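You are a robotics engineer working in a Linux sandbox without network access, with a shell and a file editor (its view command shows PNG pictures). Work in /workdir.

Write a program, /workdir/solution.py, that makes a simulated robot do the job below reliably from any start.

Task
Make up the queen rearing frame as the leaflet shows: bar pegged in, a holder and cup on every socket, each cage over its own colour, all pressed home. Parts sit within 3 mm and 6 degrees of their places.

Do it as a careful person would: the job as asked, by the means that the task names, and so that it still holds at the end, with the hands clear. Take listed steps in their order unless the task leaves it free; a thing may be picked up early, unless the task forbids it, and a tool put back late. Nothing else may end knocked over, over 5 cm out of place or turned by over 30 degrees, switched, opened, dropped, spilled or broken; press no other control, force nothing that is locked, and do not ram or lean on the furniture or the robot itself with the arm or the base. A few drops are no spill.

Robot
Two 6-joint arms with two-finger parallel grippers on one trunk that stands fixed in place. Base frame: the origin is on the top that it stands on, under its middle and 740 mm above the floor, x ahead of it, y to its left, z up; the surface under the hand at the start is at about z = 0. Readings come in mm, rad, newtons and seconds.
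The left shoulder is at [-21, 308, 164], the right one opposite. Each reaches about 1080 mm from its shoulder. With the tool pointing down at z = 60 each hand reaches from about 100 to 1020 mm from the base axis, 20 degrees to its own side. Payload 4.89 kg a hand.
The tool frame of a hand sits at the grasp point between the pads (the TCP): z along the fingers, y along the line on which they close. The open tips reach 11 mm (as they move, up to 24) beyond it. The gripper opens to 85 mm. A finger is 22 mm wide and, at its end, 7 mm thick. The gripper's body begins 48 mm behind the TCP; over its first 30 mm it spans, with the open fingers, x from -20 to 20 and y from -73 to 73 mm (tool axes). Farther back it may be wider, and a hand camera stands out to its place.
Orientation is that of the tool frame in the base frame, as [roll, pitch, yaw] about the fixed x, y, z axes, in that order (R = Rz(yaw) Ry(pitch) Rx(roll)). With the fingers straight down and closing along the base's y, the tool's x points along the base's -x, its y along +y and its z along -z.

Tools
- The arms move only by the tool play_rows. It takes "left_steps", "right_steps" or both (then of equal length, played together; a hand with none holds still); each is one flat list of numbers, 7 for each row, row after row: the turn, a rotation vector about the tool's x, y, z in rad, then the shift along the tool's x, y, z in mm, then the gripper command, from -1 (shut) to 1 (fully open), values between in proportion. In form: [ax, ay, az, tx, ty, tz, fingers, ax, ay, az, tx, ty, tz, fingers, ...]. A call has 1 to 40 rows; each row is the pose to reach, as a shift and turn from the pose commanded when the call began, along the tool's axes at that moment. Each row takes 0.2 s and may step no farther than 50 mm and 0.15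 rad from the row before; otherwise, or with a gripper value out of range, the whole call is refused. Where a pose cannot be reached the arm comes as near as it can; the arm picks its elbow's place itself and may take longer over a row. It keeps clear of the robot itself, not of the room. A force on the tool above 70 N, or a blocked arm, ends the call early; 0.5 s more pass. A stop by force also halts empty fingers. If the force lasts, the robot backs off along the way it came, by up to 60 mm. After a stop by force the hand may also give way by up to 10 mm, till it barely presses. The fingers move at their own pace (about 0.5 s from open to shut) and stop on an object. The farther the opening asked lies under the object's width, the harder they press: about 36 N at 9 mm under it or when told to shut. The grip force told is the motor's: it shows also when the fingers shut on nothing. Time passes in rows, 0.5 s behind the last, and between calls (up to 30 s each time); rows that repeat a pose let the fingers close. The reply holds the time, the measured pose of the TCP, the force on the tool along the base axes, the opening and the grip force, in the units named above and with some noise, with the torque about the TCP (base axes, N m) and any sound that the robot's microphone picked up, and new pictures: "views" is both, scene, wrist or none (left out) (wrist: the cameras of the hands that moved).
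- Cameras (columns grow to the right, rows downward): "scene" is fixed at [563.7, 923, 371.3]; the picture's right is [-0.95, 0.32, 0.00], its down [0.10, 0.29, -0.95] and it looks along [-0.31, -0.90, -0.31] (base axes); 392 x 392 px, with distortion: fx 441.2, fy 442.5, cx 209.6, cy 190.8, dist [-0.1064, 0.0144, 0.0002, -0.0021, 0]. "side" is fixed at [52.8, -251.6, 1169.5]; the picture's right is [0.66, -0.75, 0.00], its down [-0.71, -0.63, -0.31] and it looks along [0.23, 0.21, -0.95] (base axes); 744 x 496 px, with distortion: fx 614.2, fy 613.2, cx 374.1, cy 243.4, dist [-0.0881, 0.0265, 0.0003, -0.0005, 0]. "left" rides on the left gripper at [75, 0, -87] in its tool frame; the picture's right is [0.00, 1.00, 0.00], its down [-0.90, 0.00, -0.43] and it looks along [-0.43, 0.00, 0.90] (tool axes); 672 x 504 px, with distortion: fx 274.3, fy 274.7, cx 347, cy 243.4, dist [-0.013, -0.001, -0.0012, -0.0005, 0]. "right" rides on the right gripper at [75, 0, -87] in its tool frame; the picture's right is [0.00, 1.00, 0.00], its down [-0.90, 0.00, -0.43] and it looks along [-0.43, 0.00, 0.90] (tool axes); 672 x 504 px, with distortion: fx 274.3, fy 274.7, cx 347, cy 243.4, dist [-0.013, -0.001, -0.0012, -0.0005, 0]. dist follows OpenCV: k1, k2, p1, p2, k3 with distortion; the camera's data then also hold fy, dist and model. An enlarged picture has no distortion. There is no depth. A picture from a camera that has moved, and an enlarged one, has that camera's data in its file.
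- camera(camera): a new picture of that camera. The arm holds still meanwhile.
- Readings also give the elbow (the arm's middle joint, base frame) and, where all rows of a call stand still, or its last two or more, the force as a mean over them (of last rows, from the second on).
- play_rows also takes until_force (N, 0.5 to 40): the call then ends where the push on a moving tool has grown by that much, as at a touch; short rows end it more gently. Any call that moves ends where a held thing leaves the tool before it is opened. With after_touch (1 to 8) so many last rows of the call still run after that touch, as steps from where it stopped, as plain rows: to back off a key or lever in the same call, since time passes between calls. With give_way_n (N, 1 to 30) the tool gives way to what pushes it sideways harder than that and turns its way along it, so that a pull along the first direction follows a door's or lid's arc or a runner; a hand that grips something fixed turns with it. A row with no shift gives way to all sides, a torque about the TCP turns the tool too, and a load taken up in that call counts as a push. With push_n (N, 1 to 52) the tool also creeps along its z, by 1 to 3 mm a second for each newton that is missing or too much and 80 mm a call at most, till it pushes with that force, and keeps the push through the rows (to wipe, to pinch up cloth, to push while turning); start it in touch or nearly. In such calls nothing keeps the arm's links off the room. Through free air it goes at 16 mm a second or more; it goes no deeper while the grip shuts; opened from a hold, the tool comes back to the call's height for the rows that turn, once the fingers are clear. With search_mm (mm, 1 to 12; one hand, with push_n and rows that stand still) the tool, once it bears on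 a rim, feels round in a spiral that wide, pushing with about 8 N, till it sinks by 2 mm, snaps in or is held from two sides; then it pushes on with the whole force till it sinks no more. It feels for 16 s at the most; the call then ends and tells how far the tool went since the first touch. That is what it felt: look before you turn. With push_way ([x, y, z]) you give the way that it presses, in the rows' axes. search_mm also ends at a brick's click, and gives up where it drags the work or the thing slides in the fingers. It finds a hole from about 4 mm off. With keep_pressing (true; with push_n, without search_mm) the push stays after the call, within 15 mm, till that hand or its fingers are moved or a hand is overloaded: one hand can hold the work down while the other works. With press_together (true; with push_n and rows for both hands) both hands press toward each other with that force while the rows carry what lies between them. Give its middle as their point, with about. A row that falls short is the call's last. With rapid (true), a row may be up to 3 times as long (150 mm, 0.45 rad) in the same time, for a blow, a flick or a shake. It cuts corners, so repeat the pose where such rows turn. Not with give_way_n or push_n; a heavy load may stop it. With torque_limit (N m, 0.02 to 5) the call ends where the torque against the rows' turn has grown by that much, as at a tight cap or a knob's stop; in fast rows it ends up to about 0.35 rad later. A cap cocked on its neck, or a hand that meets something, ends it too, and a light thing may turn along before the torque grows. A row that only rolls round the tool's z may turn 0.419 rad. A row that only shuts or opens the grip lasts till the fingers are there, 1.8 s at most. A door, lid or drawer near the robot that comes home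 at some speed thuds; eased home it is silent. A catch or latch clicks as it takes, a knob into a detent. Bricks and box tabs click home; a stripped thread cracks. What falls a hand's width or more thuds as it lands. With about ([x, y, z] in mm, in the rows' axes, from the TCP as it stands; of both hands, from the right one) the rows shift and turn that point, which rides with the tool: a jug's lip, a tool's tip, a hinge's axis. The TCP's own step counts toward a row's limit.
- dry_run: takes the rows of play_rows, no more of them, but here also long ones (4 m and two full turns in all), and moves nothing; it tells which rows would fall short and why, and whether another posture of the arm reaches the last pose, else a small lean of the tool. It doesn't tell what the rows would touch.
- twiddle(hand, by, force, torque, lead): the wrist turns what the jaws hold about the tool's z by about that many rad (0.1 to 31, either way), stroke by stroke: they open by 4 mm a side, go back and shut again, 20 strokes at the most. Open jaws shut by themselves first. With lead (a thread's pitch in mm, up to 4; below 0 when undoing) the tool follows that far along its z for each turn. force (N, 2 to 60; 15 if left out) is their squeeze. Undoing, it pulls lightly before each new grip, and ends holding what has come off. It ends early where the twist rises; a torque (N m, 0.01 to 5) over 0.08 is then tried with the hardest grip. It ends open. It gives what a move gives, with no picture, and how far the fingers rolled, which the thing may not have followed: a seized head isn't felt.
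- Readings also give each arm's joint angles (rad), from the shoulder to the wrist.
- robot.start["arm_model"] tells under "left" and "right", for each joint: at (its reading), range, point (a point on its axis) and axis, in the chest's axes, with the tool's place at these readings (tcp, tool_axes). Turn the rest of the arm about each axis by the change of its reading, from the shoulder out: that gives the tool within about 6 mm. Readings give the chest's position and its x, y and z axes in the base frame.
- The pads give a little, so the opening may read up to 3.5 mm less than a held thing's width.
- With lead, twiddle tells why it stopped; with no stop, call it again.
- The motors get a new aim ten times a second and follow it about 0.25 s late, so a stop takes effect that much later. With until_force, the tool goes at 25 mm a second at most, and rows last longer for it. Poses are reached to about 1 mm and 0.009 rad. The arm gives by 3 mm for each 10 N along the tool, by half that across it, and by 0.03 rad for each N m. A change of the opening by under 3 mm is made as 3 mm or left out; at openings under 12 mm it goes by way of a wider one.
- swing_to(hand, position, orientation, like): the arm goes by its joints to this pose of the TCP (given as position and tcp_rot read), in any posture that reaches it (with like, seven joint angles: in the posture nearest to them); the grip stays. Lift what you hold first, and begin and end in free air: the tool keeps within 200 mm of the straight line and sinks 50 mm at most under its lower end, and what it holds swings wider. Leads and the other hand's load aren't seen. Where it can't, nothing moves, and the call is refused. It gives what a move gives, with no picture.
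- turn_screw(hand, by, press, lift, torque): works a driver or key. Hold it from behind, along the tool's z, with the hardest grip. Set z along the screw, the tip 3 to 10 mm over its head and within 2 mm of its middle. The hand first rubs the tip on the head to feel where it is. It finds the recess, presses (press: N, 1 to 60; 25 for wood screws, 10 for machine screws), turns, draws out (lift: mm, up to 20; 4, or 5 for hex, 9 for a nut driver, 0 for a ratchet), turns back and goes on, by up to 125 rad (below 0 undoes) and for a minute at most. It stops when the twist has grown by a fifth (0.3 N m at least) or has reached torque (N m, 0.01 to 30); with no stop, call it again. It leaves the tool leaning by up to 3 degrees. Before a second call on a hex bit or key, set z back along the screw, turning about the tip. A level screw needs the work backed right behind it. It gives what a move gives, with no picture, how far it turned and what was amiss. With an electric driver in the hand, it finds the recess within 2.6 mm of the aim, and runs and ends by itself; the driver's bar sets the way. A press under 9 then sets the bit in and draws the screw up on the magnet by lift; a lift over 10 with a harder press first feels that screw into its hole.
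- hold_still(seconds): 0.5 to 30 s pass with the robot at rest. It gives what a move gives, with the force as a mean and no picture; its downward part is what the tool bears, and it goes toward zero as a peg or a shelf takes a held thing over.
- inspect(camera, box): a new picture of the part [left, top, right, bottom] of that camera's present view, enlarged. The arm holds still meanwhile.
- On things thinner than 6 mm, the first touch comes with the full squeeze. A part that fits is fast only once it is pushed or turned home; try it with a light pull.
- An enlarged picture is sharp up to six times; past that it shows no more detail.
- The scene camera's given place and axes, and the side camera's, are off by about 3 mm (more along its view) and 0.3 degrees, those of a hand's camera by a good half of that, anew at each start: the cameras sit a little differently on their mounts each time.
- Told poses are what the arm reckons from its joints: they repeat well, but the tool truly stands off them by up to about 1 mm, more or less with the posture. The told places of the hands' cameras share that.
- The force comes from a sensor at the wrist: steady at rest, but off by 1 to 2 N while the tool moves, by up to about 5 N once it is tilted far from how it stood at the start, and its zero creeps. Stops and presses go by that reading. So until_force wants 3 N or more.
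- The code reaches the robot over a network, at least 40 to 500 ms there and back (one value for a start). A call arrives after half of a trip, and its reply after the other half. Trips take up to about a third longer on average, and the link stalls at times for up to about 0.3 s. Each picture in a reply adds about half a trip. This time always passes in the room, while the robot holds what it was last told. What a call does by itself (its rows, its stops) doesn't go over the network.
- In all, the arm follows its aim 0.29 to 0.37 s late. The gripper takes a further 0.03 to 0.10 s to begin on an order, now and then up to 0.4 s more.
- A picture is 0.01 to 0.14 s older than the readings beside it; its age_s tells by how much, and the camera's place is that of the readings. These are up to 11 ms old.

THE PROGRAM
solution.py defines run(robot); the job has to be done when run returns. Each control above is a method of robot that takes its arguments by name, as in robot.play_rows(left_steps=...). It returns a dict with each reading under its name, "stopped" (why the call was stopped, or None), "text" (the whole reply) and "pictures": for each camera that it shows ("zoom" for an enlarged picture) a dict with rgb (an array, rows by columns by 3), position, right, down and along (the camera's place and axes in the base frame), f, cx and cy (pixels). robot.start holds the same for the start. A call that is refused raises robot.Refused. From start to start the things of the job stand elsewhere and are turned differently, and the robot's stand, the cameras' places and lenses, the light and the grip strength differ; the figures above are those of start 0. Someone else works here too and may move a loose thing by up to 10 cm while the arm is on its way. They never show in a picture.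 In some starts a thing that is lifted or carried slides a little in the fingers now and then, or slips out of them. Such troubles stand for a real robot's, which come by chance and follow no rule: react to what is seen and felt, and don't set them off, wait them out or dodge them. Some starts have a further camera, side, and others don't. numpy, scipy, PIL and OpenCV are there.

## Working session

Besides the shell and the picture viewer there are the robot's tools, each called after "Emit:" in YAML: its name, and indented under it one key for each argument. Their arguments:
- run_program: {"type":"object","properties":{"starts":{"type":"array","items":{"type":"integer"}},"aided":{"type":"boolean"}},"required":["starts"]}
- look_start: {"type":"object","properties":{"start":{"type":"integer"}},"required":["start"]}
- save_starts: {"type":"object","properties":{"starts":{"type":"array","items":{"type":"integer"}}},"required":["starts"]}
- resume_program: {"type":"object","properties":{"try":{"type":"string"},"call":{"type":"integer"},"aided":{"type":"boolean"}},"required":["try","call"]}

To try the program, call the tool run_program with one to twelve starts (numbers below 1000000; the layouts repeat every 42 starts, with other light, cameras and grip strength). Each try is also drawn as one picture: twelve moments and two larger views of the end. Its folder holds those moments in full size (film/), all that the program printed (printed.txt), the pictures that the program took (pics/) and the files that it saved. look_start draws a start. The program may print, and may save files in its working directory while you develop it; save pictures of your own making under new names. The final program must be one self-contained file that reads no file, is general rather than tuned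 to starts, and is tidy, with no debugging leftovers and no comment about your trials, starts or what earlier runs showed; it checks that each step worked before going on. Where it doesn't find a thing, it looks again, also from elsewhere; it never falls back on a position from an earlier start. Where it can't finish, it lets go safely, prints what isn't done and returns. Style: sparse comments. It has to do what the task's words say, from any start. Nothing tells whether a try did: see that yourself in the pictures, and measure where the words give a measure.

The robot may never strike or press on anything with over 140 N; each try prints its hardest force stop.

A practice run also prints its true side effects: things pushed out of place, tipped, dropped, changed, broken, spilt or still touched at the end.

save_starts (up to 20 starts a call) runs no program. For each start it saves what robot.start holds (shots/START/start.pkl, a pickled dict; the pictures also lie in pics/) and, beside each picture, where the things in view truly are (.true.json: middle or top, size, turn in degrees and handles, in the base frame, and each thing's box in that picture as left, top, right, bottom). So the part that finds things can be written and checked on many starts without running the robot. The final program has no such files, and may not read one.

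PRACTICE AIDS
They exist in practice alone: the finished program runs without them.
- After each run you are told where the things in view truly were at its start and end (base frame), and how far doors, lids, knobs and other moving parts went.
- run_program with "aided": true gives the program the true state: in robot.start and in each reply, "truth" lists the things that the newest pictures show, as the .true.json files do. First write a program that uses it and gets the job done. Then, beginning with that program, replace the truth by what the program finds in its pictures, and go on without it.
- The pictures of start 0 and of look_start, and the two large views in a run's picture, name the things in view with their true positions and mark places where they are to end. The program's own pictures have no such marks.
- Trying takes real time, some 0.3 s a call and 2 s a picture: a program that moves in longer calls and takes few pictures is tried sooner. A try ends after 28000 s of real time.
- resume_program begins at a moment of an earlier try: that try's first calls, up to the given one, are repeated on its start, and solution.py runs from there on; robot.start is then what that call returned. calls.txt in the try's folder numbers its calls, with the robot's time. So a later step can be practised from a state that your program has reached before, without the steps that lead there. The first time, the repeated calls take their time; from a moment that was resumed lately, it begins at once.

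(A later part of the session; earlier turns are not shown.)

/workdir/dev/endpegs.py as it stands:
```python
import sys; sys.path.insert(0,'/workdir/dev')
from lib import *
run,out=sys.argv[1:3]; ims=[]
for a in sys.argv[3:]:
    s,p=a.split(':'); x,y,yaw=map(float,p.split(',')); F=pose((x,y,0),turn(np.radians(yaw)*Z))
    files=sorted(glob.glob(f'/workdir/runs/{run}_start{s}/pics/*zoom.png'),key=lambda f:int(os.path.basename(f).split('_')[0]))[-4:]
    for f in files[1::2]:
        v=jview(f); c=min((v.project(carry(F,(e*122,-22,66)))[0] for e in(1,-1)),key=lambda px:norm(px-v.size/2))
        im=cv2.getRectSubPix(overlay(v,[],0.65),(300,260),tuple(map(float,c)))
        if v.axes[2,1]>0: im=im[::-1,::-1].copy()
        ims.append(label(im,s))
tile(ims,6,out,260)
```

```bash
cd /workdir && cat src/70_job.py
```

```text
LIMIT_IN_FINGERS = {"bar": 6, "holder": 24, "cup": 7, "cage": 7}
TRIES = 9


class Job:
    """Fills the seats in the leaflet's order, and looks again whenever a step goes wrong."""

    def __init__(self, robot):
        self.scene = Scene()
        self.hands = left, right = [Hand(robot, name, self.scene) for name in ("left", "right")]
        left.other, right.other = right, left
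        self.sight = Sight(self.scene, self.hands)

    def work(self):
        self.survey()
        for _ in range(4):
            while seat := self.next_seat():
                seat.tries += 1
                log("SEAT", seat.name, seat.tries)
                try:
                    self.serve(seat)
                except Setback as trouble:
                    print(f"{seat.name}: {trouble}; looking again")
                    log("SETBACK", trouble)
                    self.recover(trouble)
            if self.inspect():
                return

    def next_seat(self):
        for seat in self.scene.seats:
            if not seat.part and seat.tries < TRIES and (seat.needs is None or seat.needs.part):
                return seat
        return None

    def survey(self):
        for _ in range(3):
            with contextlib.suppress(Setback):
                return self.sight.survey()
        return self.sight.survey()

    def serve(self, seat):
        """Puts a part in the seat, or else moves one to where it can be taken for that."""
        wanted = lambda: [part for part in self.scene.loose() if (part.kind, part.colour) == (seat.kind, seat.colour)]
        if seat.doubtful and self.adopt(seat):
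            return
        if not wanted():
            seat.tries += 1
            self.survey()
        cocked = [part for part in wanted() if norm(part.middle - self.scene.filling(seat).middle) < seat.depth + 10]
        parts = cocked or sorted(wanted(), key=lambda part: norm(part.middle - self.scene.frame[:3, 3]))
        shover = Shover(self.scene, self.hands, seat.tries)
        if not parts:
            if seat.kind == "cup" and seat.tries > 2 and (shove := next(shover.on_frame(), None)):
                self.shove(*shove)  # a cup can roll out of sight under the rail
            raise Setback("no such part is to be seen")
        part, hand, grasp, resting = self.choose(parts, seat)
        if hand is None:
            part = parts[seat.tries % len(parts)]
            shove = shover.freeing(part)
            for hindrances in [self.scene.bumps] + [hand.barred for hand in self.hands]:
                hindrances.clear()
            if shove:
                self.shove(*shove)
            raise PartLost(part, "lay where the fingers could not take it")
        self.pick(hand, grasp, part, max(0.55 - 0.04 * seat.tries, SURE))
        if resting is None:
            self.fit(hand, seat)
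        else:
            log("   staging to", resting[:3, 3], resting[:3, 2])
            self.set_down(hand, resting)

    def adopt(self, seat):
        """After a mishap at a seat, finds out whether the part has got into it all the same, and if so presses it home."""
        part = self.scene.filling(seat)
        if seat.kind != "peg" and self.standing(seat) is None:
            seat.doubtful = False
            self.sight.rescan(part.middle)
            return False
        self.scene.add(part)
        self.scene.fill(seat, part)
        self.settle(min(self.hands, key=lambda hand: hand.parked), seat, False)
        return True

    def choose(self, parts, seat):
        """The part, hand and grasp to go on with, and where to lay the part down if it cannot go straight to the seat."""
        least, best = np.inf, (None,) * 4
        for part in parts:
            if least > 6:
                cost, hand, grasp = Planner(self.scene, part).direct(self.hands, seat)
                log("    direct", cost)
                if cost + 4 * part.troubles < least:
                    least, best = cost + 4 * part.troubles, (part, hand, grasp, None)
        for part in parts:
            if least > 13:
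                cost, *plan = Planner(self.scene, part).staging(self.hands, seat)
                log("    staging", cost)
                if cost + 2 < least:
                    least, best = cost + 2, (part, *plan)
        return best

    def shove(self, hand, T, by, of_frame, opening, shut):
        log("   SHOVE", hand.name, T[:3, 3], T[:3, 2], by, of_frame, opening)
        way, up, entry, gone = unit(by), -T[:3, 2], shifted(T, by * (opening > 0)), 0
        hand.other.park()
        hand.travel(shifted(entry, 50 * up), opening)
        if not hand.line(entry, 8, until_force=5):
            if opening and not hand.line(T, 1.5, until_force=5):
                hand.rest(shut)
            log("     shut", hand.width, hand.force, hand.T[:3, 3] - T[:3, 3])
            hand.line(shifted(T, by), 3, until_force=12 if of_frame else 5)
            log("     gone", hand.width, hand.force, hand.T[:3, 3] - T[:3, 3])
            gone = max((hand.T - T)[:3, 3] @ way - RUN_UP, 0)
            hand.rest(opening)
        hand.line(shifted(hand.T, 50 * up - 2 * way), 12)
        if of_frame:
            self.scene.move_frame(shifted(self.scene.frame, gone * way))
            self.scene.frame_shoved += gone * way
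        self.sight.check_frame()

    def pick(self, hand, grasp, part, least_share):
        log("   pick", part, part.middle, part.T[:3, 2], hand.name, "tool", grasp.T[:3, 2], "hold", grasp.hold[:3, 2], grasp.hold[:3, 3], "open", grasp.opening - grasp.width, "short", grasp.short)
        part.troubles += 1
        on_part = inverse(part.T) @ grasp.T
        hand.other.park()
        hand.travel(shifted(grasp.T, 60 * grasp.up), grasp.opening)
        for height, play in (14, 8), (0, 3):
            moved = self.sight.follow(hand, part, least_share - 0.08 * (height == 0))
            grasp.T = part.T @ on_part
            if moved > play or Planner(self.scene, part, 0.7).finger_cost(grasp.T, grasp.width, grasp.opening)[0] == np.inf:
                raise Setback(f"the {part} lies a little differently")
            try:
                hand.approach(shifted(grasp.T, height * grasp.up), 8 if height else 2)
            except Touched:
                tips = carry(hand.T, [(0, side * (hand.width + 7) / 2, tip_reach(hand.width)) for side in (1, -1)])
                self.scene.bumps += [drum(np.eye(4), 3, 0, tip[2], tip[:2]) for tip in tips]
                raise
        miss = carry(inverse(hand.T), grasp.T[:3, 3]) * (1, 0, 1)
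        hand.rest(max(grasp.width - SQUEEZE[part.kind], 0))
        hand.rest()
        log("    grip", miss, hand.width, hand.force)
        if abs(hand.width - grasp.width + 0.3) > 2:
            hand.rest(grasp.opening)
            raise PartLost(part)
        hand.held, hand.hold, hand.grasp = part, shifted(grasp.hold, miss), grasp
        self.scene.bumps.clear()
        if hand.line(shifted(hand.T, 70 * grasp.up), 20):
            raise Setback(f"the {part} does not come up")

    def let_go(self, hand, up):
        part, hand.held = hand.held, None
        part.T = hand.T @ hand.hold
        hand.rest(hand.grasp.width + 2 * LEEWAY)
        hand.line(shifted(hand.T, 55 * up), 12)
        return part

    def set_down(self, hand, T, up=None):
        """Lays the held part down with the tool at T, and finds how it has come to lie."""
        up = upward(T) if up is None else up
        hand.travel(shifted(T, 50 * up))
        hand.line(shifted(T, 10 * up), 8, until_force=5)
        zero = hand.rest()
        hand.push(-up, (hand.T - T)[:3, 3] @ up + 1.5, 2.0, zero, 2.0)
        part = self.let_go(hand, up)
        self.scene.forget(part)
        self.sight.rescan(part.middle)

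    def fit(self, hand, seat):
        """Brings the held part to its seat, puts it in and presses it home."""
        target = self.aim(hand, seat)
        hand.snapped, seat.doubtful = False, True
        {"bar": self.lower_bar, "peg": self.slide_peg}.get(seat.kind, self.plug_in)(hand, seat, target)
        self.scene.fill(seat, self.let_go(hand, upward(hand.T)))
        self.settle(hand, seat, hand.snapped)

    def settle(self, hand, seat, snapped):
        """Gets a part that stands in its seat fully home; if that fails, the seat counts as open again."""
        try:
            self.drive_peg(seat) if seat.kind == "peg" else self.press(hand, seat, snapped)
        except Setback as trouble:
            seat.doubtful = not isinstance(trouble, PartLost)
            self.scene.forget(seat.part)
            raise

    def aim(self, hand, seat):
        """Hovers high over the seat and checks the hold. Gives the pose on the frame that the part is to take."""
        scene, part = self.scene, hand.held
        for _ in range(3):
            _, T = Planner(scene, part, 0.7).seating(hand, hand.hold, hand.grasp, seat)
            if T is None:
                break
            target, frame = inverse(scene.frame) @ T @ hand.hold, scene.frame
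            aside = -50 * np.sign(frame[0, 1]) * frame[:3, 1] * (seat.kind == "bar")
            hand.travel(shifted(self.tool_for(hand, frame, target, seat, seat.depth + 5), 45 * Z + aside))
            view = hand.view(carry(hand.T @ hand.hold, (0, 0, LENGTH.get(part.kind, 0) / 2)), LENGTH.get(part.kind, 300) + 35)
            slid = self.sight.in_hand(hand, view)
            self.sight.frame_past(hand, view, ["frame", "bar"], 3.0, True)
            if slid < 1.5 and apart(frame, scene.frame)[0] < 4:
                return target
        raise Setback(f"the {part} sits badly in the fingers")

    def tool_for(self, hand, frame, target, seat, short):
        return frame @ shifted(target, (short - hand.grasp.short) * seat.out) @ inverse(hand.hold)

    def sight_in(self, hand, seat, check_hold=True):
        """Looks at the held part and its seat together. Gives the frame's pose as this hand sees it."""
        span = {"bar": 330, "peg": 120, "cage": 130}.get(seat.kind, 90)
        view = hand.view(carry(hand.T @ hand.hold, (0, 0, LENGTH.get(seat.kind, 0) / 4)), span)
        if check_hold:
            self.sight.in_hand(hand, view)
        if seat.kind == "bar":
            return self.scene.frame
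        if seat.kind == "peg":
            return self.sight.frame_past(hand, view, ["frame", "bar"], 2.1, True)
        return self.sight.frame_past(hand, view, ["bar", "holder", "cup"], 1.0, False)

    def lower_bar(self, hand, seat, target):
        """The bar is as long as its gap, so one end goes in first and is set against its wall before the other follows."""
        def path(frame, x, z, tilt):
            end = carry(target, (132, 0, 0))
            return frame @ shifted(turned(target, tilt * Y, end), vec(x, 0, z - SLOT_FLOOR)) @ inverse(hand.hold)

        hand.line(path(self.scene.frame, -2.5, POST_TOP + 30, 0.05), 15)
        hand.approach(path(self.scene.frame, -2.5, POST_TOP + 5, 0.05), 8)
        frame = self.sight_in(hand, seat)
        hand.approach(path(frame, -2.5, POST_TOP + 3, 0.05))
        zero = hand.rest()
        try:
            for x, tilt in ((-2.5, 0.05), (1.5, 0.05), (1.5, 0), (0.9, 0)):
                if hand.line(path(frame, x, 72, tilt), 1.5, until_force=9):
                    raise Setback("the bar catches on a post")
                log("      bar", hand.rest() - zero, hand.T[:3, 3] - path(frame, x, 72, tilt)[:3, 3])
            home = path(frame, 0.9, SLOT_FLOOR, 0)
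            place, _ = hand.push(-Z, hand.T[2, 3] - home[2, 3] + 1, LIMIT_IN_FINGERS["bar"], zero, 4.0)
            if place[2] - home[2, 3] > 5:
                raise Setback("the bar sticks in the slots")
        except Setback:
            hand.line(shifted(hand.T, 45 * Z), 8)
            raise

    def slide_peg(self, hand, seat, target):
        """The frame slides at a light push, so the peg goes in by short steps and its way is judged from pictures."""
        first = frame = self.scene.frame
        outside = seat.depth + 4
        out = lambda: frame[:3, :3] @ seat.out
        place = lambda short: self.tool_for(hand, frame, target, seat, short)
        left = lambda: (hand.T - place(0))[:3, 3] @ out()
        shoved = lambda since: apart(frame @ seat.T, since @ seat.T)[0]
        hand.approach(place(outside), 8)
        for lift in (0, -1.5, 1.5, -3, 3):
            before = frame = self.sight_in(hand, seat)
            hand.approach(shifted(place(outside), lift * Z), 3)
            zero = hand.rest()
            try:
                for stroke in [16] + [outside] * 4:
                    hand.push(-out(), min(left() + 1.2, stroke), 2.2, zero, 3.5)
                    frame = self.sight_in(hand, seat, False)
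                    log("    peg short", left(), lift, shoved(before))
                    if not 1.0 < left() < seat.depth - 8 or shoved(before) > 6:
                        break
                    hand.approach(shifted(place(left()), (hand.T - place(0))[2, 3] * Z), 3)
            except Setback as trouble:
                print(f"{seat.name}: {trouble}")
            if left() < 5:
                return
            hand.line(shifted(hand.T, (outside - left()) * out()), 4, until_force=15)
            if shoved(first) > 15:
                break
        raise Setback("the peg does not go through its holes")

    def drive_peg(self, seat):
        """Works on a peg in its holes till it is seen to be home with its head square."""
        stops = seat.stops
        for limit in (2.2, 2.2, 2.8, 4, 4, None):
            off = self.standing(seat)
            if seat.is_home(off) or off is None and seat.stops > stops:
                return
            if limit:
                self.pinch_peg(seat, pose(8 * Z) if off is None else off, 0 if seat.is_deep(off) else limit)
        raise Setback("the peg is not home")

    def pinch_peg(self, seat, off, limit):
        """Takes a peg that stands this far off its home by the head, turns it toward square, and pushes it with up to limit N."""
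        part, out, short, spin = seat.part, seat.part.T[:3, 2], off[2, 3], wrap(4 * bearing(off[:3, 0])) / 4
        for roll in np.clip([spin, -np.sign(spin), 0], -0.4, 0.4) if abs(spin) > 0.2 else [0]:
            part.T = self.scene.frame @ seat.T @ pose(short * Z, turn(roll * Z))
            _, hand, grasp = Planner(self.scene, part).taking(self.hands, seat, -roll * out)
            if hand:
                break
        else:
            raise Setback("there is no room to take the peg")
        hand.other.park()
        hand.travel(shifted(grasp.T, 45 * grasp.up), grasp.opening)
        hand.approach(grasp.T, 8)
        zero = hand.rest()
        hand.rest(grasp.width - SQUEEZE["peg"])
        hand.rest()
        gripped = hand.width > grasp.width - 2.5
        seat.pinches += not roll
        if gripped and roll:
            hand.line(turned(hand.T, -roll * out, part.middle), 6, until_force=7)
        elif gripped and limit and hand.push(-out, short + 1.5, limit, zero, 2.0)[1] > 2:
            seat.stops += 1
        log("   PINCH", hand.name, round(short, 1), limit, spin, roll, grasp.T[:3, 2], grasp.opening, hand.width, seat.stops)
        hand.rest(grasp.opening)
        hand.line(shifted(hand.T, 45 * grasp.up), 8)
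        if not gripped:
            raise PartLost(part, "is not in its place")

    def plug_in(self, hand, seat, target):
        """Sets a holder, cup or cage on its mate, and tries a little to the sides if it stands on the rim."""
        frame, short = self.scene.frame, hand.grasp.short
        hand.approach(self.tool_for(hand, frame, target, seat, seat.depth + 5), 8)
        for ahead, aside in (0, 0), (1.6, 0), (-1.6, 0), (0, 1.6), (0, -1.6):
            frame = self.sight_in(hand, seat)
            sideways = hand.T[:3, 1] * (1, 1, 0)
            home = shifted(self.tool_for(hand, frame, target, seat, 0), aside * sideways + ahead * np.cross(sideways, Z))
            hand.approach(shifted(home, (seat.depth + 2.5) * Z))
            zero = hand.rest()
            if seat.depth > 10 and not hand.line(shifted(home, 6 * Z), 2.5, until_force=5):
                hand.rest()
            place, _ = hand.push(-Z, hand.T[2, 3] - home[2, 3] - short + 0.5, LIMIT_IN_FINGERS[seat.kind], zero, drift=2.0)
            log("    plug", place - home[:3, 3], _)
            if hand.snapped or place[2] - home[2, 3] < 4.5:
                return
            hand.line(shifted(home, (seat.depth + 5) * Z), 5)
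        raise Setback(f"the {hand.held} does not go in")

    def poise(self, hand, seat, point):
        """Brings shut fingertips over a point of the frame, this hand's if it can. Gives the hand and its pose at the point."""
        for hand in hand, hand.other:
            T = Planner(self.scene, seat.part).pressing(hand, point)
            if T is not None:
                hand.other.park()
                hand.travel(shifted(T, 40 * Z), 0)
                return hand, T
        raise Setback("there is no room to press")

    def press(self, hand, seat, snapped):
        """Presses a part home with the shut fingertips, which also tells its height."""
        scene, part = self.scene, seat.part
        top = carry(seat.T, (0, 0, LENGTH.get(part.kind, SOCKET_TOP)))
        hand, T = self.poise(hand, seat, carry(scene.frame, top))
        view = hand.view(part.middle, 330 if part.kind == "bar" else LENGTH[part.kind] + 90)
        frame = self.sight.fit_frame([view], ["frame"] if part.kind == "bar" else ["bar"], 2.1 if part.kind == "bar" else 1.0)
        if self.sight.stands(seat, [view], frame) is None:
            if self.standing(seat) is None:
                raise PartLost(part, "is not in its place")
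            hand, T = self.poise(hand, seat, carry(scene.frame, top))
        T = pose(carry(frame, top) + tip_reach(0) * Z, T[:3, :3])
        hand.approach(shifted(T, 9 * Z), 8)
        zero = hand.rest()
        for limit in (12,) if part.kind == "bar" else (48, 58):
            hand.snapped = snapped
            place, load = hand.push(-Z, hand.T[2, 3] - T[2, 3] + 3, limit, zero, 4.0)
            height, snapped = place[2] - T[2, 3], hand.snapped
            log("    PRESS", part.kind, round(height, 1), round(load, 1), "snap" * snapped)
            if snapped or load < 5 or part.kind == "cup" and height < 1.5:
                break
        hand.line(shifted(T, 40 * Z), 12)
        if load < 5 or height > 2.2:
            raise Setback(f"the {part} is not home")

    def standing(self, seat):
        """Looks at a seat, from two sides if need be. Gives the pose of a part in it, reckoned from home, or None."""
        across, middle, seen = bearing(self.scene.frame[:3, 1]), self.scene.filling(seat).middle, []
        looks = ([(0, None), (0.8, across)], [(0.4, across + 1)]) if seat.kind == "peg" else ([(0.8, across)], [(0.5, across + np.pi)])
        for ways in looks:
            views = [view for slant, azimuth in ways if (view := self.sight.look(middle, slant, LENGTH.get(seat.kind, 220) + 80, azimuth))]
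            if views:
                frame = self.sight.fit_frame(views, ["frame"] if seat.kind in ("bar", "peg") else ["frame", "bar"], 2.1)
                off = self.sight.stands(seat, views, frame)
                if off is not None:
                    return off
            seen += views
        if seat.kind not in ("bar", "peg"):
            self.sight.find_cocked(seat, seen)
        return None

    def inspect(self):
        """Goes over the finished frame and presses home what is not. Tells whether all was in place."""
        good = True
        for seat in reversed(self.scene.seats):
            try:
                if seat.part and seat.kind in ("peg", "cage") and not seat.is_home(self.standing(seat)):
                    good = False
                    self.settle(min(self.hands, key=lambda hand: hand.parked), seat, False)
            except Setback as trouble:
                good = False
                print(f"{seat.name}: {trouble}; looking again")
                log("SETBACK", trouble)
                self.recover(trouble)
        return good

    def recover(self, trouble):
        """Gets the hands clear and empty, and brings the scene up to date."""
        for _ in range(3):
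            try:
                for hand in self.hands:
                    self.clear(hand)
                if isinstance(trouble, PartLost):
                    self.scene.forget(trouble.part)
                    self.sight.rescan(trouble.part.middle)
                elif isinstance(trouble, FrameLost):
                    self.survey()
                return
            except Setback as more:
                log("RECOVERY SETBACK", more)
                trouble = more if isinstance(more, FrameLost) else trouble

    def clear(self, hand):
        part, where = hand.held, hand.T[:3, 3]
        if part and hand.width < hand.grasp.width - 2.5:
            hand.held = None
            self.scene.forget(part)
        if hand.travel_room(hand.q, self.scene.obstacles(without=[hand.held]), hand.other.q) < 15 and hand.T[2, 3] < 200:
            if hand.line(shifted(hand.T, 55 * Z), 10, until_force=5 if hand.held else 15) and hand.held:
                self.scene.forget(self.let_go(hand, Z))
        if hand.held:
            self.set_down(hand, hand.grasp.T, hand.grasp.up)
        elif part:
            self.sight.rescan(where)

    def leave(self):
        """Lays down what is still held, parks the arms and tells what is not done."""
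        for step in (self.clear, Hand.park, Hand.park):
            for hand in self.hands:
                try:
                    step(hand)
                except Setback as trouble:
                    print(trouble)
        missing = [seat.name for seat in self.scene.seats if not seat.part]
        print("Not done: " + ", ".join(missing) if missing else "The frame is made up.")


def run(robot):
    job = Job(robot)
    try:
        job.work()
    except Setback as trouble:
        print(f"Giving up: {trouble}")
    finally:
        job.leave()
```

```bash
cd /workdir && python3 dev/endviews.py 066 tmp/e66a.png 257:374,1,-151 258:372,123,-87 259:372,29,-90 260:256,-13,11 261:339,12,-16 262:327,157,178 && python3 dev/endviews.py 066 tmp/e66b.png 263:371,20,-89 264:369,119,177 265:381,-79,-91 266:342,139,87 267:302,-66,-40 268:311,41,19 && python3 dev/endpegs.py 066 tmp/e66p.png 257:374,1,-151 258:372,123,-87 259:372,29,-90 260:256,-13,11 261:339,12,-16 262:327,157,178 263:371,20,-89 264:369,119,177 265:381,-79,-91 266:342,139,87 267:302,-66,-40 268:311,41,19; ls -la tmp/e66*
```

```text
-rw-r--r-- 1 agent agent 2316561 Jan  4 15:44 tmp/e66a.png
-rw-r--r-- 1 agent agent 2215184 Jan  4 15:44 tmp/e66b.png
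-rw-r--r-- 1 agent agent 1916489 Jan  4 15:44 tmp/e66p.png
```

```bash
cd /workdir && cat src/60_sight.py && cat src/45_scene.py
```

```text
SURVEY = (470, 60, 0), (330, 90, -0.45), (400, 310, -0.45), (470, 310, 0), (470, 560, 0), (400, 560, -0.45)
# How the frame may have been pushed: along its length, and across at either end.
SHIFTS = vec((0, 1, 1), (0, 1, 0), (0, 0, 1), (1, 0, 0), (0.7, 0.7, 0.7), (-0.7, 0.7, 0.7))


class Sight:
    """Looks at the table with the hands' cameras, and keeps the scene up to date."""

    def __init__(self, scene, hands):
        self.scene, self.hands, self.surveys, self.blanks = scene, hands, 0, []

    def look(self, point, slant, span, azimuth=None, distance=185.0, hands=None):
        """A picture of the point from free air, by whichever hand gets there; None if neither does."""
        hands = hands or sorted(self.hands, key=lambda hand: norm(point[:2] - hand.foot) + 120 * hand.parked)
        for hand in (hand for hand in hands for _ in range(2) if not hand.held):
            hand.set_fingers(85)
            T = hand.viewpoint(point, slant, azimuth, distance)
            if T is not None:
                with contextlib.suppress(Setback):
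                    hand.other.park()
                    hand.travel(T)
                    return hand.view(point, span)
        log("   no look at", point)
        return None

    def sweep(self):
        """Pictures of the whole table, from other places each time, with the hand that took each."""
        shift, yaw = vec(*((0, 0, 0), (-40, -70, -30), (-90, 50, 0))[self.surveys % 3]), (0, -1.4, 1.4)[self.surveys % 3]
        self.surveys += 1
        for hand in self.hands:
            hand.other.park()
            for x, y, lean in SURVEY:
                try:
                    place = (vec(x, y, 310) + shift) * (1, hand.side, 1)
                    hand.travel(pose(place, turn(yaw * hand.side * Z) @ turn(-lean * Y) @ DOWN), 85)
                except Setback:
                    continue
                height, width = hand.lens["rgb"].shape[:2]
                yield hand, hand.view()
                yield hand, hand.view(box=(0.22 * width, 0, 0.82 * width, 0.6 * height))

    def survey(self):
        """Finds the bench, the frame and every loose part."""
        scene, taken = self.scene, list(self.sweep())
        views, first, self.blanks = [view for _, view in taken], scene.frame is None, []
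        if scene.bench is None:
            scene.find_bench(views[::2])
        if scene.bench is None:
            raise Setback("the mats are not to be seen")
        overview = Overview(scene, views)
        T, share = overview.find_frame()
        log("survey: frame", T[:3, 3], share)
        if share < SURE:
            raise Setback("the frame is not to be seen")
        scene.move_frame(T)
        if first:
            try:
                for hand in sorted(self.hands, key=lambda hand: hand.parked):
                    self.calibrate(hand)
            except Setback:
                scene.frame = None
                raise
            for hand, view in taken:
                view.remount(hand.mount)
        else:
            self.check_frame()
        for mat, T in scene.mats.items():
            scene.fit_mat(mat, [T], views)
        self.take_stock(overview)

    def calibrate(self, hand):
        """Finds the camera's true place on the hand, and the frame's, from pictures of the posts."""
        scene = self.scene
        F = scene.frame if scene.frame[1, 0] * hand.side > 0 else scene.frame @ FLIP
        looks = (-1, 0, 1.57), (-1, 0.6, np.pi), (1, 0.6, 0.5), (1, 0, -1.57), (1, 0.6, -1.2), (1, 0.6, np.pi)
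        views = [self.look(carry(F, (end * HOLE_X, 0, 60)), slant, 120, bearing(F[:3, 0]) + azimuth, hands=[hand])
                 for end, slant, azimuth in looks]
        views = [view for view in views if view]
        (F, mount), share = best_of(calibrate(FRAME, F, views, pose(by)) for by in (0 * X, 3 * X, -3 * X, 3 * Y, -3 * Y))
        log("calibrate", hand.name, len(views), F[:3, 3], mount[:3, 3], share)
        if share < 0.5 or len(views) < 4:
            raise Setback(f"the {hand.name} camera's pictures of the frame do not agree")
        hand.mount = mount
        for view in views:
            view.remount(mount)
        F = max(F, F @ FLIP, key=lambda T: edge_share(SLOT_EDGES, T, views))
        log("   slots", edge_share(SLOT_EDGES, F, views), edge_share(SLOT_EDGES, F @ FLIP, views))
        scene.move_frame(pose(F[:3, 3] * (1, 1, 0), turn(bearing(F[:3, 0]) * Z)))

    def fit_frame(self, views, kinds, spread):
        """The frame's pose as these pictures show it. It is first sought within about spread of where it was."""
        shape, frame = self.scene.assembly(*kinds), self.scene.frame
        slack = lambda size: slack_of([size * X, size * Y, 0.5 * Z], [size / 150 * Z])
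        starts = [0 * X] + [spread * way for way in (X, -X, Y, -Y)] * (spread > 2)
        fits = [fit_edges(shape, frame @ pose(by), views, slack(spread), max(spread, 1.5), frame) for by in starts]
        T, share = max(fits, key=lambda fit: fit[1] - 0.01 * apart(fit[0], frame)[0])
        for size in (2.5, 5, 8, 12, 4):
            if share < 0.6:
                starts = [T @ pose((x, (a + b) / 2, 0), turn((a - b) / 2 / HOLE_X * Z)) for x, a, b in size * np.vstack([SHIFTS, -SHIFTS])]
                found = best_of(fit_edges(shape, start, views, slack(3), 2.0) for start in starts)
                log("      frame wide", size, round(share, 2), found[0][:3, 3] - frame[:3, 3], found[1])
                T, share = found if found[1] > share + 0.05 else (T, share)
        log("    frame", T[:3, 3] - frame[:3, 3], round(wrap(bearing(T[:3, 0]) - bearing(frame[:3, 0])) * 57.3, 2), round(share, 2))
        if share < 0.5:
            raise FrameLost("the frame is not where it was")
        self.scene.move_frame(shifted(T, -T[2, 3] * Z))
        return T

    def check_frame(self):
        ends = carry(self.scene.frame, [(-HOLE_X, 0, 60), (HOLE_X, 0, 60)])
        views = [self.look(end, 0.3, 160) for end in ends]
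        self.fit_frame([view for view in views if view], ["frame"], 4.0)

    def take_stock(self, overview):
        """Makes out the things in the overview that are not known yet."""
        scene = self.scene
        if not any(part.kind == "bar" for part in scene.parts):
            T, share = overview.find_bar()
            log("bar", T[:3, 3], T[:3, 2], share)
            if share > SURE:
                scene.parts.append(bar := Part("bar", T))
                views = [view for slant in (0, 0.6) if (view := self.look(bar.middle, slant, 320, bearing(T[:3, 1]), 260))]
                bar.T = fit_bar(T, views or overview.showing(T))[0]
                log("bar", bar.T[:3, 3], bar.T[:3, 2])
        scene.patches = [patch for patch in overview.patches() if not any(patch.is_like(blank) for blank in self.blanks)]
        while scene.patches:
            hand = min(self.hands, key=lambda hand: hand.parked)
            self.make_out(min(scene.patches, key=lambda patch: norm(patch.middle - hand.T[:3, 3]) - 2 * hand.side * patch.middle[1]))
        keep(scene)

    def make_out(self, patch):
        scene = self.scene
        views = [self.look(patch.middle, slant, 140) for slant in (0, 0.6)]
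        scene.patches.remove(patch)
        closeup = Closeup(scene, [view for view in views if view], patch.middle)
        within = 12 + 0.3 * norm(patch.points - patch.middle, axis=1).max()
        kinds, least = TINTS[patch.tint]
        fits = []
        for rise in (0, 6, 12, 19, 26) if closeup.views else ():
            found = [(kind, *closeup.make_out(kind, patch.tint, patch.middle, within, rise)) for kind in kinds]
            fits += [fit for fit in found if rise == 0 or fit[2] > 0.5]
            if not 0.05 < max(fit[2] for fit in fits) < 0.55:
                break
        log("  patch", patch.tint, patch.middle[:2].round(), len(patch.points), [(f[0], round(float(f[2]), 2), round(float(f[3]), 2)) for f in fits])
        parts = [(Part(kind, T, patch.tint if kind == "cage" else None), share * np.sqrt(area))
                 for kind, T, share, cover, area in fits if share > SURE and cover > 0.3]
        frame = Obstacles(solids_of(FRAME, scene.frame))
        parts = [(part, score) for part, score in parts if frame.room(np.array([[*part.middle, 2]])) > 0]
        if parts:
            part = best_of(parts)[0]
            log("     ->", part, part.middle, part.T[:3, 2])
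            scene.add(part)
            axis = placed(part.T, part.balls())[:, :2]
            rest = patch.points[norm(patch.points[:, None, :2] - axis, axis=2).min(1) > RADIUS[part.kind] + 6]
            if len(rest) * Overview.CELL ** 2 > least:
                scene.patches.append(Patch(patch.tint, rest))
        else:
            self.blanks.append(patch)

    def rescan(self, point):
        """Takes stock anew round a point."""
        view = self.look(point * (1, 1, 0), 0, 340, distance=290)
        if view:
            ground = self.scene.ground(view)
            in_sight = lambda point: view.shows(point[None], 40)[0] and ground[tuple(view.project(point)[0].astype(int)[::-1])]
            for part in self.scene.loose():
                if in_sight(part.middle) and fit_part(part.kind, part.T, [view], shift=(1, 1, 0.5), angle=0.03)[1] < SURE:
                    log("   gone", part, part.middle)
                    self.scene.forget(part)
            self.take_stock(Overview(self.scene, [view, min(self.hands, key=lambda hand: hand.parked).view()]))

    def follow(self, hand, part, least):
        """Corrects a loose part's pose from the hand that hovers over it. Gives how far it has moved."""
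        kind, before = part.kind, part.T
        views = [hand.view(part.middle, LENGTH.get(kind, 220) + 35)]
        slack = slack_of([2 * X, 2 * Y, 0.3 * Z], [0.08 * Z, 0.01 * X, 0.01 * Y])
        T, share = fit_edges(part.shape, before, views, slack, 1.5)
        if share < 0.65:
            starts = [shifted(before, way * heading(a)) for way in (2.5, 6) for a in np.arange(8) * np.pi / 4] + lookalikes(kind, T)
            T, share = best_of([(T, share + 0.01)] + [fit_edges(part.shape, S, views, slack, 2.0) for S in starts])
        log("    follow", carry(T, (0, 0, 10)) - carry(before, (0, 0, 10)), round(apart(T, before)[1] * 57.3, 1), round(share, 2))
        if share < least:
            raise PartLost(part)
        part.T = T
        return norm(ends(kind, T) - ends(kind, before), axis=1).max()

    def in_hand(self, hand, view):
        """Corrects the held part's pose in the fingers. Gives how far it has slid."""
        part, T, across = hand.held, hand.T @ hand.hold, hand.T[:3, 1]
        view, down = view.behind(self.scene.assembly(), self.scene.frame), -upward(hand.T)
        pivot = carry(inverse(hand.hold), (0, 0, tip_reach(hand.width) - 6))
        tight = slack_of([down, 0.5 * np.cross(across, down), 0.3 * across], [0.03 * across])

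        def fit(start, slack, reach):
            P, found = fit_edges(part.shape, start, [view], slack, reach, pivot=pivot)
            if part.kind == "peg" and len(view.edges(PEG_TIP, P)[0]) > 30:  # its long edges look alike at any pitch
                found = min(found, edge_share(PEG_TIP, P, [view]))
            return P, found

        S, share = fit(T, tight, 1.5)
        log("    in hand", carry(inverse(hand.T), carry(S, pivot)) - carry(hand.hold, pivot), round(rotvec(S @ inverse(T)) @ across * 57.3, 1), share)
        if share < 0.62:
            showing = lambda P: len(view.edges(part.shape, P)[0]) + 1
            angles = np.linspace(-0.3, 0.3, 11 if part.kind == "peg" else 5) if share < CERTAIN else (0, 0.15, -0.15)
            starts = [turned(shifted(T, drop * down), angle * across, carry(T, pivot)) for drop in (0, 3, 6, 10) for angle in angles]
            fits = [fit(P, tight * vec(4, 1, 1, 4)[:, None], 2.0) for P in starts]
            likely = lambda P: abs((carry(P, pivot) - carry(T, pivot)) @ np.cross(across, down)) < 1.2 + 5 * apart(P, T)[1]
            fits = [(P, found * min(showing(P) / showing(T), 1) - 0.5 * apart(P, T)[1]) for P, found in fits if likely(P)]
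            S, share = best_of([(S, share + 0.1)] + fits)
            log("       wide", carry(inverse(hand.T), carry(S, pivot)) - carry(hand.hold, pivot), round(rotvec(S @ inverse(T)) @ across * 57.3, 1), share)
        if share < CERTAIN:
            raise Setback(f"the {part} has moved in the fingers")
        hand.hold = inverse(hand.T) @ S
        return norm(ends(part.kind, S) - ends(part.kind, T), axis=1).max()

    def frame_past(self, hand, view, kinds, spread, wide):
        """The frame's pose as it shows past the held part; a wide picture is added if asked for or needed."""
        views = [view] + ([hand.view()] if wide else [])
        try:
            return self.fit_frame([view.behind(hand.held.shape, hand.T @ hand.hold) for view in views], kinds, spread)
        except FrameLost:
            if wide:
                raise
            return self.frame_past(hand, view, kinds, spread, True)

    def stands(self, seat, views, frame):
        """The pose of the seat's part in these pictures, reckoned from home (z is the way out), or None if it is not seen there."""
        home = frame @ seat.T
        x, y, out = home[:3, :3].T
        slack = slack_of([3 * out, 0.7 * x, 0.7 * y], [0.03 * x, 0.03 * y] + [0.15 * out] * (seat.kind == "peg"))
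        depths, spins = (np.arange(0, 16, 2.5), np.arange(-2, 4) * np.pi / 12) if seat.kind == "peg" else ((0, 2.5, 5, 8), [0])
        starts = [home @ pose(depth * Z, turn(spin * Z)) for depth in depths for spin in spins]
        views = [view.behind(self.scene.assembly(without=seat), frame) for view in views]
        T, share = best_of(fit_edges(SHAPES[seat.kind], start, views, slack, 1.5) for start in starts)
        off = inverse(home) @ T
        log("    stands", off[:3, 3], rotvec(off) * 57.3, round(share, 2))
        return off if share > CERTAIN and norm(off[:2, 3]) < 2.5 and between(off[:3, 2], Z) < 0.12 else None

    def find_cocked(self, seat, views):
        """Takes note of a part that stands aslant on the rim of its seat."""
        scene, home = self.scene, self.scene.frame @ seat.T
        leans = [turn(lean * heading(a)) for lean in (0.12, 0.24, 0.36) for a in ALL_ROUND[::2]]
        starts = [home @ pose(out * seat.depth * Z, lean) for out in (0.5, 0.8, 1) for lean in leans]
        views = [view.behind(scene.assembly(without=seat), scene.frame) for view in views]
        for _ in range(3):
            T, share = best_of(fit_part(seat.kind, start, views, 2.0) for start in starts)
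            starts = [T @ pose(2 * way) for way in (0 * X, X, -X, Y, -Y, Z, -Z)]
            starts += [turned(T, 0.1 * way, end) for way in (X, -X, Y, -Y) for end in ends(seat.kind, T)]
        log("    cocked", (inverse(home) @ T)[:3, 3], T[:3, 2], share, [edge_share(SHAPES[seat.kind], T, [view]) for view in views])
        if share > CERTAIN and between(T[:3, 2], Z) < 0.5:
            scene.add(Part(seat.kind, T, seat.colour))
LENGTH = {"peg": 59.0, "holder": 21.0, "cup": 17.0, "cage": 68.0}
< truncated lines 253-257 >
... and how far it goes in.
STACK = ("holder", 15.2, 6.8), ("cup", 29.2, 7.0), ("cage", 15.0, 31.3)
FLIP = pose(axes=turn(np.pi * Z))
SURE, CERTAIN = 0.3, 0.43  # the share of a thing's edges that must be found, when it is sought and when it is checked
FLANGE, KEEP_OUT = 78, 102  # the radius of an arm's foot, and of the zone over it that the robot keeps its hands out of
TRUNK = [drum(np.eye(4), 55, 0, 90), block(np.eye(4), (-130, -45, 30), (93, 45, 107)),
         block(pose((0, 0, 60), turn(-0.25 * Y)), (-50, -45, 0), (50, 45, 900))]


class Seat:
    """A part's place on the frame. The part comes in from the way out, and meets its mate at depth from home."""

    def __init__(self, kind, name, T, out, depth, colour=None, needs=None):
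        self.kind, self.name, self.T, self.out, self.depth = kind, name, T, out, depth
        self.colour, self.needs, self.part, self.doubtful = colour, needs, None, False
        self.tries = self.stops = self.pinches = 0

    def is_deep(self, off):
        """Whether a part with this pose, reckoned from its home, is in far enough. Felt stops make up for some depth."""
        return off is not None and off[2, 3] < (1.2 + 0.7 * min(self.stops, 2) if self.kind == "peg" else 2.0)

    def is_home(self, off):
        return self.is_deep(off) and abs(bearing(off[:3, 0])) < 0.04 + 0.01 * min(self.pinches, 4)


def make_seats():
    """All places, in the leaflet's order."""
    bar = Seat("bar", "the bar", pose((0, 0, SLOT_FLOOR)), Z, POST_TOP - SLOT_FLOOR)
    pegs = [Seat("peg", f"the peg at the {name} end", pose((x, 41 - FRAME_HALF, HOLE_Z), axes_along(-Y, X)), -Y, 41, needs=bar)
            for name, x in (("white", -HOLE_X), ("blue", HOLE_X))]
    seats, under = [bar] + pegs, [bar] * len(SOCKETS)
    for kind, z, depth in STACK:
        under = [Seat(kind, f"the {kind} on {colour}", pose((x, 0, SLOT_FLOOR + z)), Z, depth, colour if kind == "cage" else None, below)
                 for colour, x, below in zip(COLOURS, SOCKETS, under)]
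        seats += under
    return seats


class Part:
    """A loose or a fitted part. seat is None until it has been put in its place."""

    def __init__(self, kind, T, colour=None):
        self.kind, self.T, self.colour, self.shape = kind, T, colour, SHAPES[kind]
        self.seat, self.troubles = None, 0

    def __str__(self):
        return f"{self.colour} cage" if self.colour else self.kind

    @property
    def middle(self):
        return carry(self.T, (0, 0, LENGTH.get(self.kind, 22) / 2))

    def solids(self):
        return solids_of(self.shape, self.T)

    def balls(self):
        if self.kind == "bar":
            return rod((-122, 0, 9), (122, 0, 9), 14, 15)
        return rod((0, 0, RADIUS[self.kind] / 2), (0, 0, LENGTH[self.kind] - RADIUS[self.kind] / 2), RADIUS[self.kind], 6)


class Patch:
    """A patch of colour on the table that has not been made out yet."""

    def __init__(self, tint, points):
        self.tint, self.points, self.middle = tint, points, points.mean(0)

    def is_like(self, other):
        return self.tint == other.tint and norm(self.middle - other.middle) < 8

    def solids(self):
        cells = np.unique(np.rint(self.points[:, :2] / 10), axis=0) * 10
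        return [drum(np.eye(4), 8, 0, 26 if self.tint in ("orange", "white") else 33, at) for at in cells]


def solids_of(shape, T):
    return [block(T, *box) for box in shape.boxes] + [drum(T, *barrel) for barrel in shape.barrels]


def ball_hull(ball):
    return ball[:3] + ball[3] * 1.1 * np.array([unit(vec(*p)) for p in itertools.product((-1, 0, 1), repeat=3) if any(p)])


def fit_bar(guess, views):
    """The bar's pose near a guess. If it does not seem to be upright, it is also sought on its sides."""
    fit = lambda starts: best_of(fit_edges(BAR, T, views, slack_of(8 * np.eye(3), 0.1 * np.eye(3)), 4.0) for T in starts)
    level = pose(carry(guess, (0, 0, 6)) * (1, 1, 0), turn(bearing(guess[:3, 0]) * Z))
    best = fit([guess] + [level @ pose((x, 0, z)) for x in (-4, 0, 4) for z in (0, MAT_TOP)])
    if best[1] < 0.55:
        sides = [pose((0, 6 * side, 14), turn(side * np.pi / 2 * X)) for side in (1, -1)]
        best = best_of([best, fit(level @ shifted(side, vec(x, y, 0)) for x in (-6, 0, 6) for y in (-8, -4, 0, 4, 8) for side in sides)])
    return best


class Scene:
    """What is known to stand where."""

    def __init__(self):
        self.bench = self.easel = self.frame = None
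        self.frame_shoved = np.zeros(3)
        self.bumps = []  # where the fingers have met something that was not seen
        self.mats, self.parts, self.patches, self.feet, self.seats = {}, [], [], [], make_seats()

    def move_frame(self, T):
        self.frame = T
        for seat in self.seats:
            if seat.part:
                seat.part.T = T @ seat.T

    def assembly(self, *kinds, without=None):
        """The frame with what stands on it as one shape, which has the edges of these kinds only."""
        shape = Shape(1.0)
        shape.mount(FRAME, (0, 0, 0), "frame" in kinds)
        for seat in self.seats:
            if seat.part and seat.kind != "peg" and seat is not without:
                shape.mount(seat.part.shape, seat.T[:3, 3], seat.kind in kinds)
        return shape

    def filling(self, seat):
        """The part as it would stand in a seat."""
        return Part(seat.kind, self.frame @ seat.T, seat.colour)

    def fill(self, seat, part):
        seat.part, part.seat, part.T = part, seat, self.frame @ seat.T

    def add(self, part):
        """Takes note of a loose part, instead of any that were thought to lie in its place."""
        for other in self.loose():
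            if other.kind != "bar" and gap(placed(part.T, part.balls()), np.array([[*other.middle, 2]])) < 0:
                self.forget(other)
        self.parts.append(part)

    def forget(self, part):
        self.parts = [other for other in self.parts if other is not part]
        if part.seat:
            part.seat.part = part.seat = None

    def loose(self):
        return [part for part in self.parts if part.seat is None]

    def obstacles(self, without=(), headroom=29):
        solids = TRUNK + self.bumps + [block(np.eye(4), (-2000, -2000, -200), (2000, 2000, -GRAZE))]
        solids += [drum(np.eye(4), *size, foot) for foot in self.feet for size in ((FLANGE, 0, headroom), (KEEP_OUT, headroom, 190))]
        if self.bench is None:
            return Obstacles(solids + [block(np.eye(4), (0, -800, 0), (900, 800, 90)), block(np.eye(4), (540, -400, 0), (900, 400, 240))])
        solids += [solid for shape, T in [*self.mats.items(), *self.fixed()] if shape not in without for solid in solids_of(shape, T)]
        solids += [block(self.easel, (5, -212, 0), (170, 212, 4)), block(self.easel, (140, -212, 0), (170, 212, 240))]
        solids.append(block(self.bench, *FURNITURE))
        solids += [solid for seat in self.seats if seat.doubtful and not seat.part for solid in self.filling(seat).solids()]
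        return Obstacles(solids + [s for thing in self.parts + self.patches if thing not in without for s in thing.solids()])

    def level(self, point):
        """The height of the table or the mat at a point."""
        return MAT_TOP * any((np.abs(carry(inverse(T), point)[:2]) < MAT_HALF).all() for T in self.mats.values())

    def fixed(self):
        return [(BOARD, self.easel @ LEAFLET)] + ([] if self.frame is None else [(FRAME, self.frame)])

    def known(self):
        """The things that would otherwise pass for new parts."""
        return [(part.shape, part.T) for part in self.parts] + [(WOODWORK, self.frame)]

    def ground(self, view):
        """The pixels that show the table and what is on it, and not the robot, the leaflet or the room."""
        hulls = [h for blind in view.blinds for h in hulls_of(*blind)]
        hulls += [ball_hull(b) for b in view.robot if norm(b[:3] - view.eye) > b[3] + 25]
        if self.bench is None:
            return ~outline(view, hulls, 4)
        top = [(x, y, 0) for x, y in itertools.product(*zip(*TABLE))]
        wedge = [(x, y, z) for x, z in ((-3, 0), (152, 270), (175, 0)) for y in (-213, 213)]
        return outline(view, [carry(self.bench, top)]) & ~outline(view, hulls + [carry(self.easel, wedge)], 3)

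    def layers(self, chart, view, z, known=()):
        """The colour layers of a picture, and the mask of its pixels that show neither the robot nor known things."""
        ground = self.ground(view)
        seen = chart.warp(view, ground.astype("f4"), z) > 0.98
        if seen.sum() < 100:
            return None, ground
        on_mat = chart.footprint([hull for mat in self.mats.items() for hull in hulls_of(*mat)])
        level = np.where(on_mat, np.float32(0.74), np.float32(1))
        layers = tints(chart.warp(view, view.rgb, z), seen, level, chart.cell)
        return layers, ground & ~outline(view, [hull for thing in known for hull in hulls_of(*thing)], 3)

    def find_bench(self, views):
        """Finds the leaflet and the mats, and from them the table."""
        chart, layers = Chart((-100, -800), (850, 800), 4.0), []
        for view in views:
            shade = np.log(view.rgb.mean(2, dtype="f4") + 8)
            contrast = shade - cv2.GaussianBlur(shade, (0, 0), 20 * view.f / view.eye[2])
            layers.append(chart.warp(view, contrast.clip(-0.15, 0.15), MAT_TOP))
        layer = blended(layers, [chart.weight(view, self.ground(view), MAT_TOP) for view in views])
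        rim = [mark for sign, side, step in itertools.product((1, -1), (1, -1), range(-120, 121, 20)) for mark in (
            (0, sign, side * (MAT_HALF[0] + 7 * sign), step), (0, sign, step, side * (MAT_HALF[1] + 7 * sign)))]
        marks = [(0, -sign, EASEL_PLACE - 8 * sign, y) for y in range(-200, 201, 20) for sign in (1, -1)]
        marks += [(0, sign, x, y + place) for _, sign, x, y in rim for place in MAT_PLACES]
        bench = chart.match([layer], marks, np.arange(-0.3, 0.31, 0.02))[0]
        board, slack = bench @ pose(EASEL_PLACE * X) @ LEAFLET, slack_of([10 * X, 10 * Y], [0.02 * Z])
        for way in (X, Y, Y):
            board, share = best_of(fit_edges(BOARD, shifted(board, by * way), views, slack, 4.0) for by in range(-35, 36, 7))
        self.easel = board @ inverse(LEAFLET)
        benches = [self.easel @ pose(-EASEL_PLACE * X)]
        for mat, place in zip(MATS, MAT_PLACES):
            usual = benches[0] @ pose(place * Y)
            near = np.hypot(*chart.offsets(usual[:3, 3])) < 290
            guesses = [usual] + chart.match([layer * near], rim, np.arange(-0.5, 0.51, 0.02), 4)
            share = min(share, self.fit_mat(mat, guesses, views))
            benches.append(shifted(self.mats.get(mat, usual), -place * Y))
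        if share > SURE:
            self.bench = pose(np.median([T[:3, 3] for T in benches], 0), turn(np.median([bearing(T[:3, 0]) for T in benches]) * Z))

    def fit_mat(self, mat, guesses, views):
        views, slack = [view for view in views if view.shows(guesses[0][None, :3, 3], 20)[0]], slack_of([10 * X, 10 * Y], [0.03 * Z])
        T, share = best_of(fit_edges(mat, guess, views, slack, 6.0) for guess in guesses)
        for size in (RING_PITCH, 20, 6, 3):
            moves = [pose(size * way) for way in (X, -X, Y, -Y)] + [pose(axes=turn(size / 200 * way)) for way in (Z, -Z)]
            T, share = best_of([(T, share)] + [fit_edges(mat, T @ move, views, slack, min(size / 2, 6)) for move in moves])
        log("   mat", T[:3, 3], round(bearing(T[:3, 0]) * 57.3, 2), share)
        if share > SURE:
            self.mats[mat] = T
        return share


class Overview:
    """The table seen from above, pieced together from several pictures."""

    CELL = 1.5

    def __init__(self, scene, views):
        self.scene, self.views, self.z = scene, views, 14.0
        self.corners = carry(scene.bench, [(*corner, 0) for corner in TABLE])[:, :2]

    def mosaic(self, cell, known=()):
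        chart, sums, total = Chart(*self.corners, cell), {}, 1e-3
        for view in self.views:
            layers, mask = self.scene.layers(chart, view, self.z, known)
            if layers:
                weight = chart.weight(view, mask, self.z)
                sums, total = {name: sums.get(name, 0) + layer * weight for name, layer in layers.items()}, total + weight
        return chart, {name: layer / total for name, layer in sums.items()}

    def coarse(self):
        return self.mosaic(2.5)

    def showing(self, T, count=6):
        """The pictures that show this place best."""
        views = [view for view in self.views if view.shows(T[None, :3, 3], 20).all()]
        return sorted(views, key=lambda view: norm(view.eye - T[:3, 3]) ** 3 / view.f)[:count]

    def find_frame(self):
        chart, layers = self.coarse
        marks = [("bright", -3.0, x, y) for x in (-115, -95, 95, 115) for y in (-52, -38, 38, 52)]
        for x in range(-130, 131, 20):
            marks += [("cream", 1.0, x, -13), ("cream", 1.0, x, 13), ("cream", -0.7, x, -36), ("cream", -0.7, x, 36)]
        guess = chart.match(layers, marks, np.arange(0, np.pi, 0.04))[0]
        views, slack = self.showing(guess), slack_of([10 * X, 10 * Y], [0.05 * Z])
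        starts = [guess @ pose(by) for by in (0 * X, 6 * X, -6 * X, 5 * Y, -5 * Y)]
        T, share = best_of(fit_edges(FRAME, T, views, slack, 5.0) for T in starts)
        before = self.scene.frame
        return T @ FLIP if before is not None and T[:3, 0] @ before[:3, 0] < 0 else T, share

    def find_bar(self):
        chart, layers = self.coarse
        marks = [("cream", 1.0, x, 0) for x in (-125, -114, -66, -22, 22, 66, 118)]
        marks += [(colour, 2.0, x + step, 0) for colour, x in zip(COLOURS[:4], SOCKETS) for step in (-14, 14)]
        marks += [("cream", -1.0, x, y) for x in (-66, -22, 22, 66) for y in (-17, 17)]
        sockets = [("orange", 0.5, x, 0) for x in SOCKETS] + [(colour, -2.0, x, 0) for colour, x in zip(COLOURS[:4], SOCKETS)]
        guesses = [chart.match(layers, marks + more, np.arange(0, 2 * np.pi, 0.04))[0] for more in (sockets, [])]
        return best_of(fit_bar(guess, self.showing(guess)) for guess in guesses)

    def patches(self):
        """The patches of colour that no known thing accounts for."""
        chart, layers = self.mosaic(self.CELL, self.scene.known())
        found, taken = [], np.zeros(chart.shape, bool)
        for tint, (_, least) in TINTS.items():
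            labels, _ = ndimage.label(ndimage.binary_closing((layers[tint] > 0.4) & ~taken, iterations=2))
            for i, box in enumerate(ndimage.find_objects(labels)):
                cells = np.argwhere(labels[box] == i + 1) + (box[0].start, box[1].start)
                if len(cells) * chart.cell ** 2 > least:
                    found.append(Patch(tint, np.array([chart.place(cell, self.z) for cell in cells])))
                    taken |= ndimage.binary_dilation(labels == i + 1)
        return found
```

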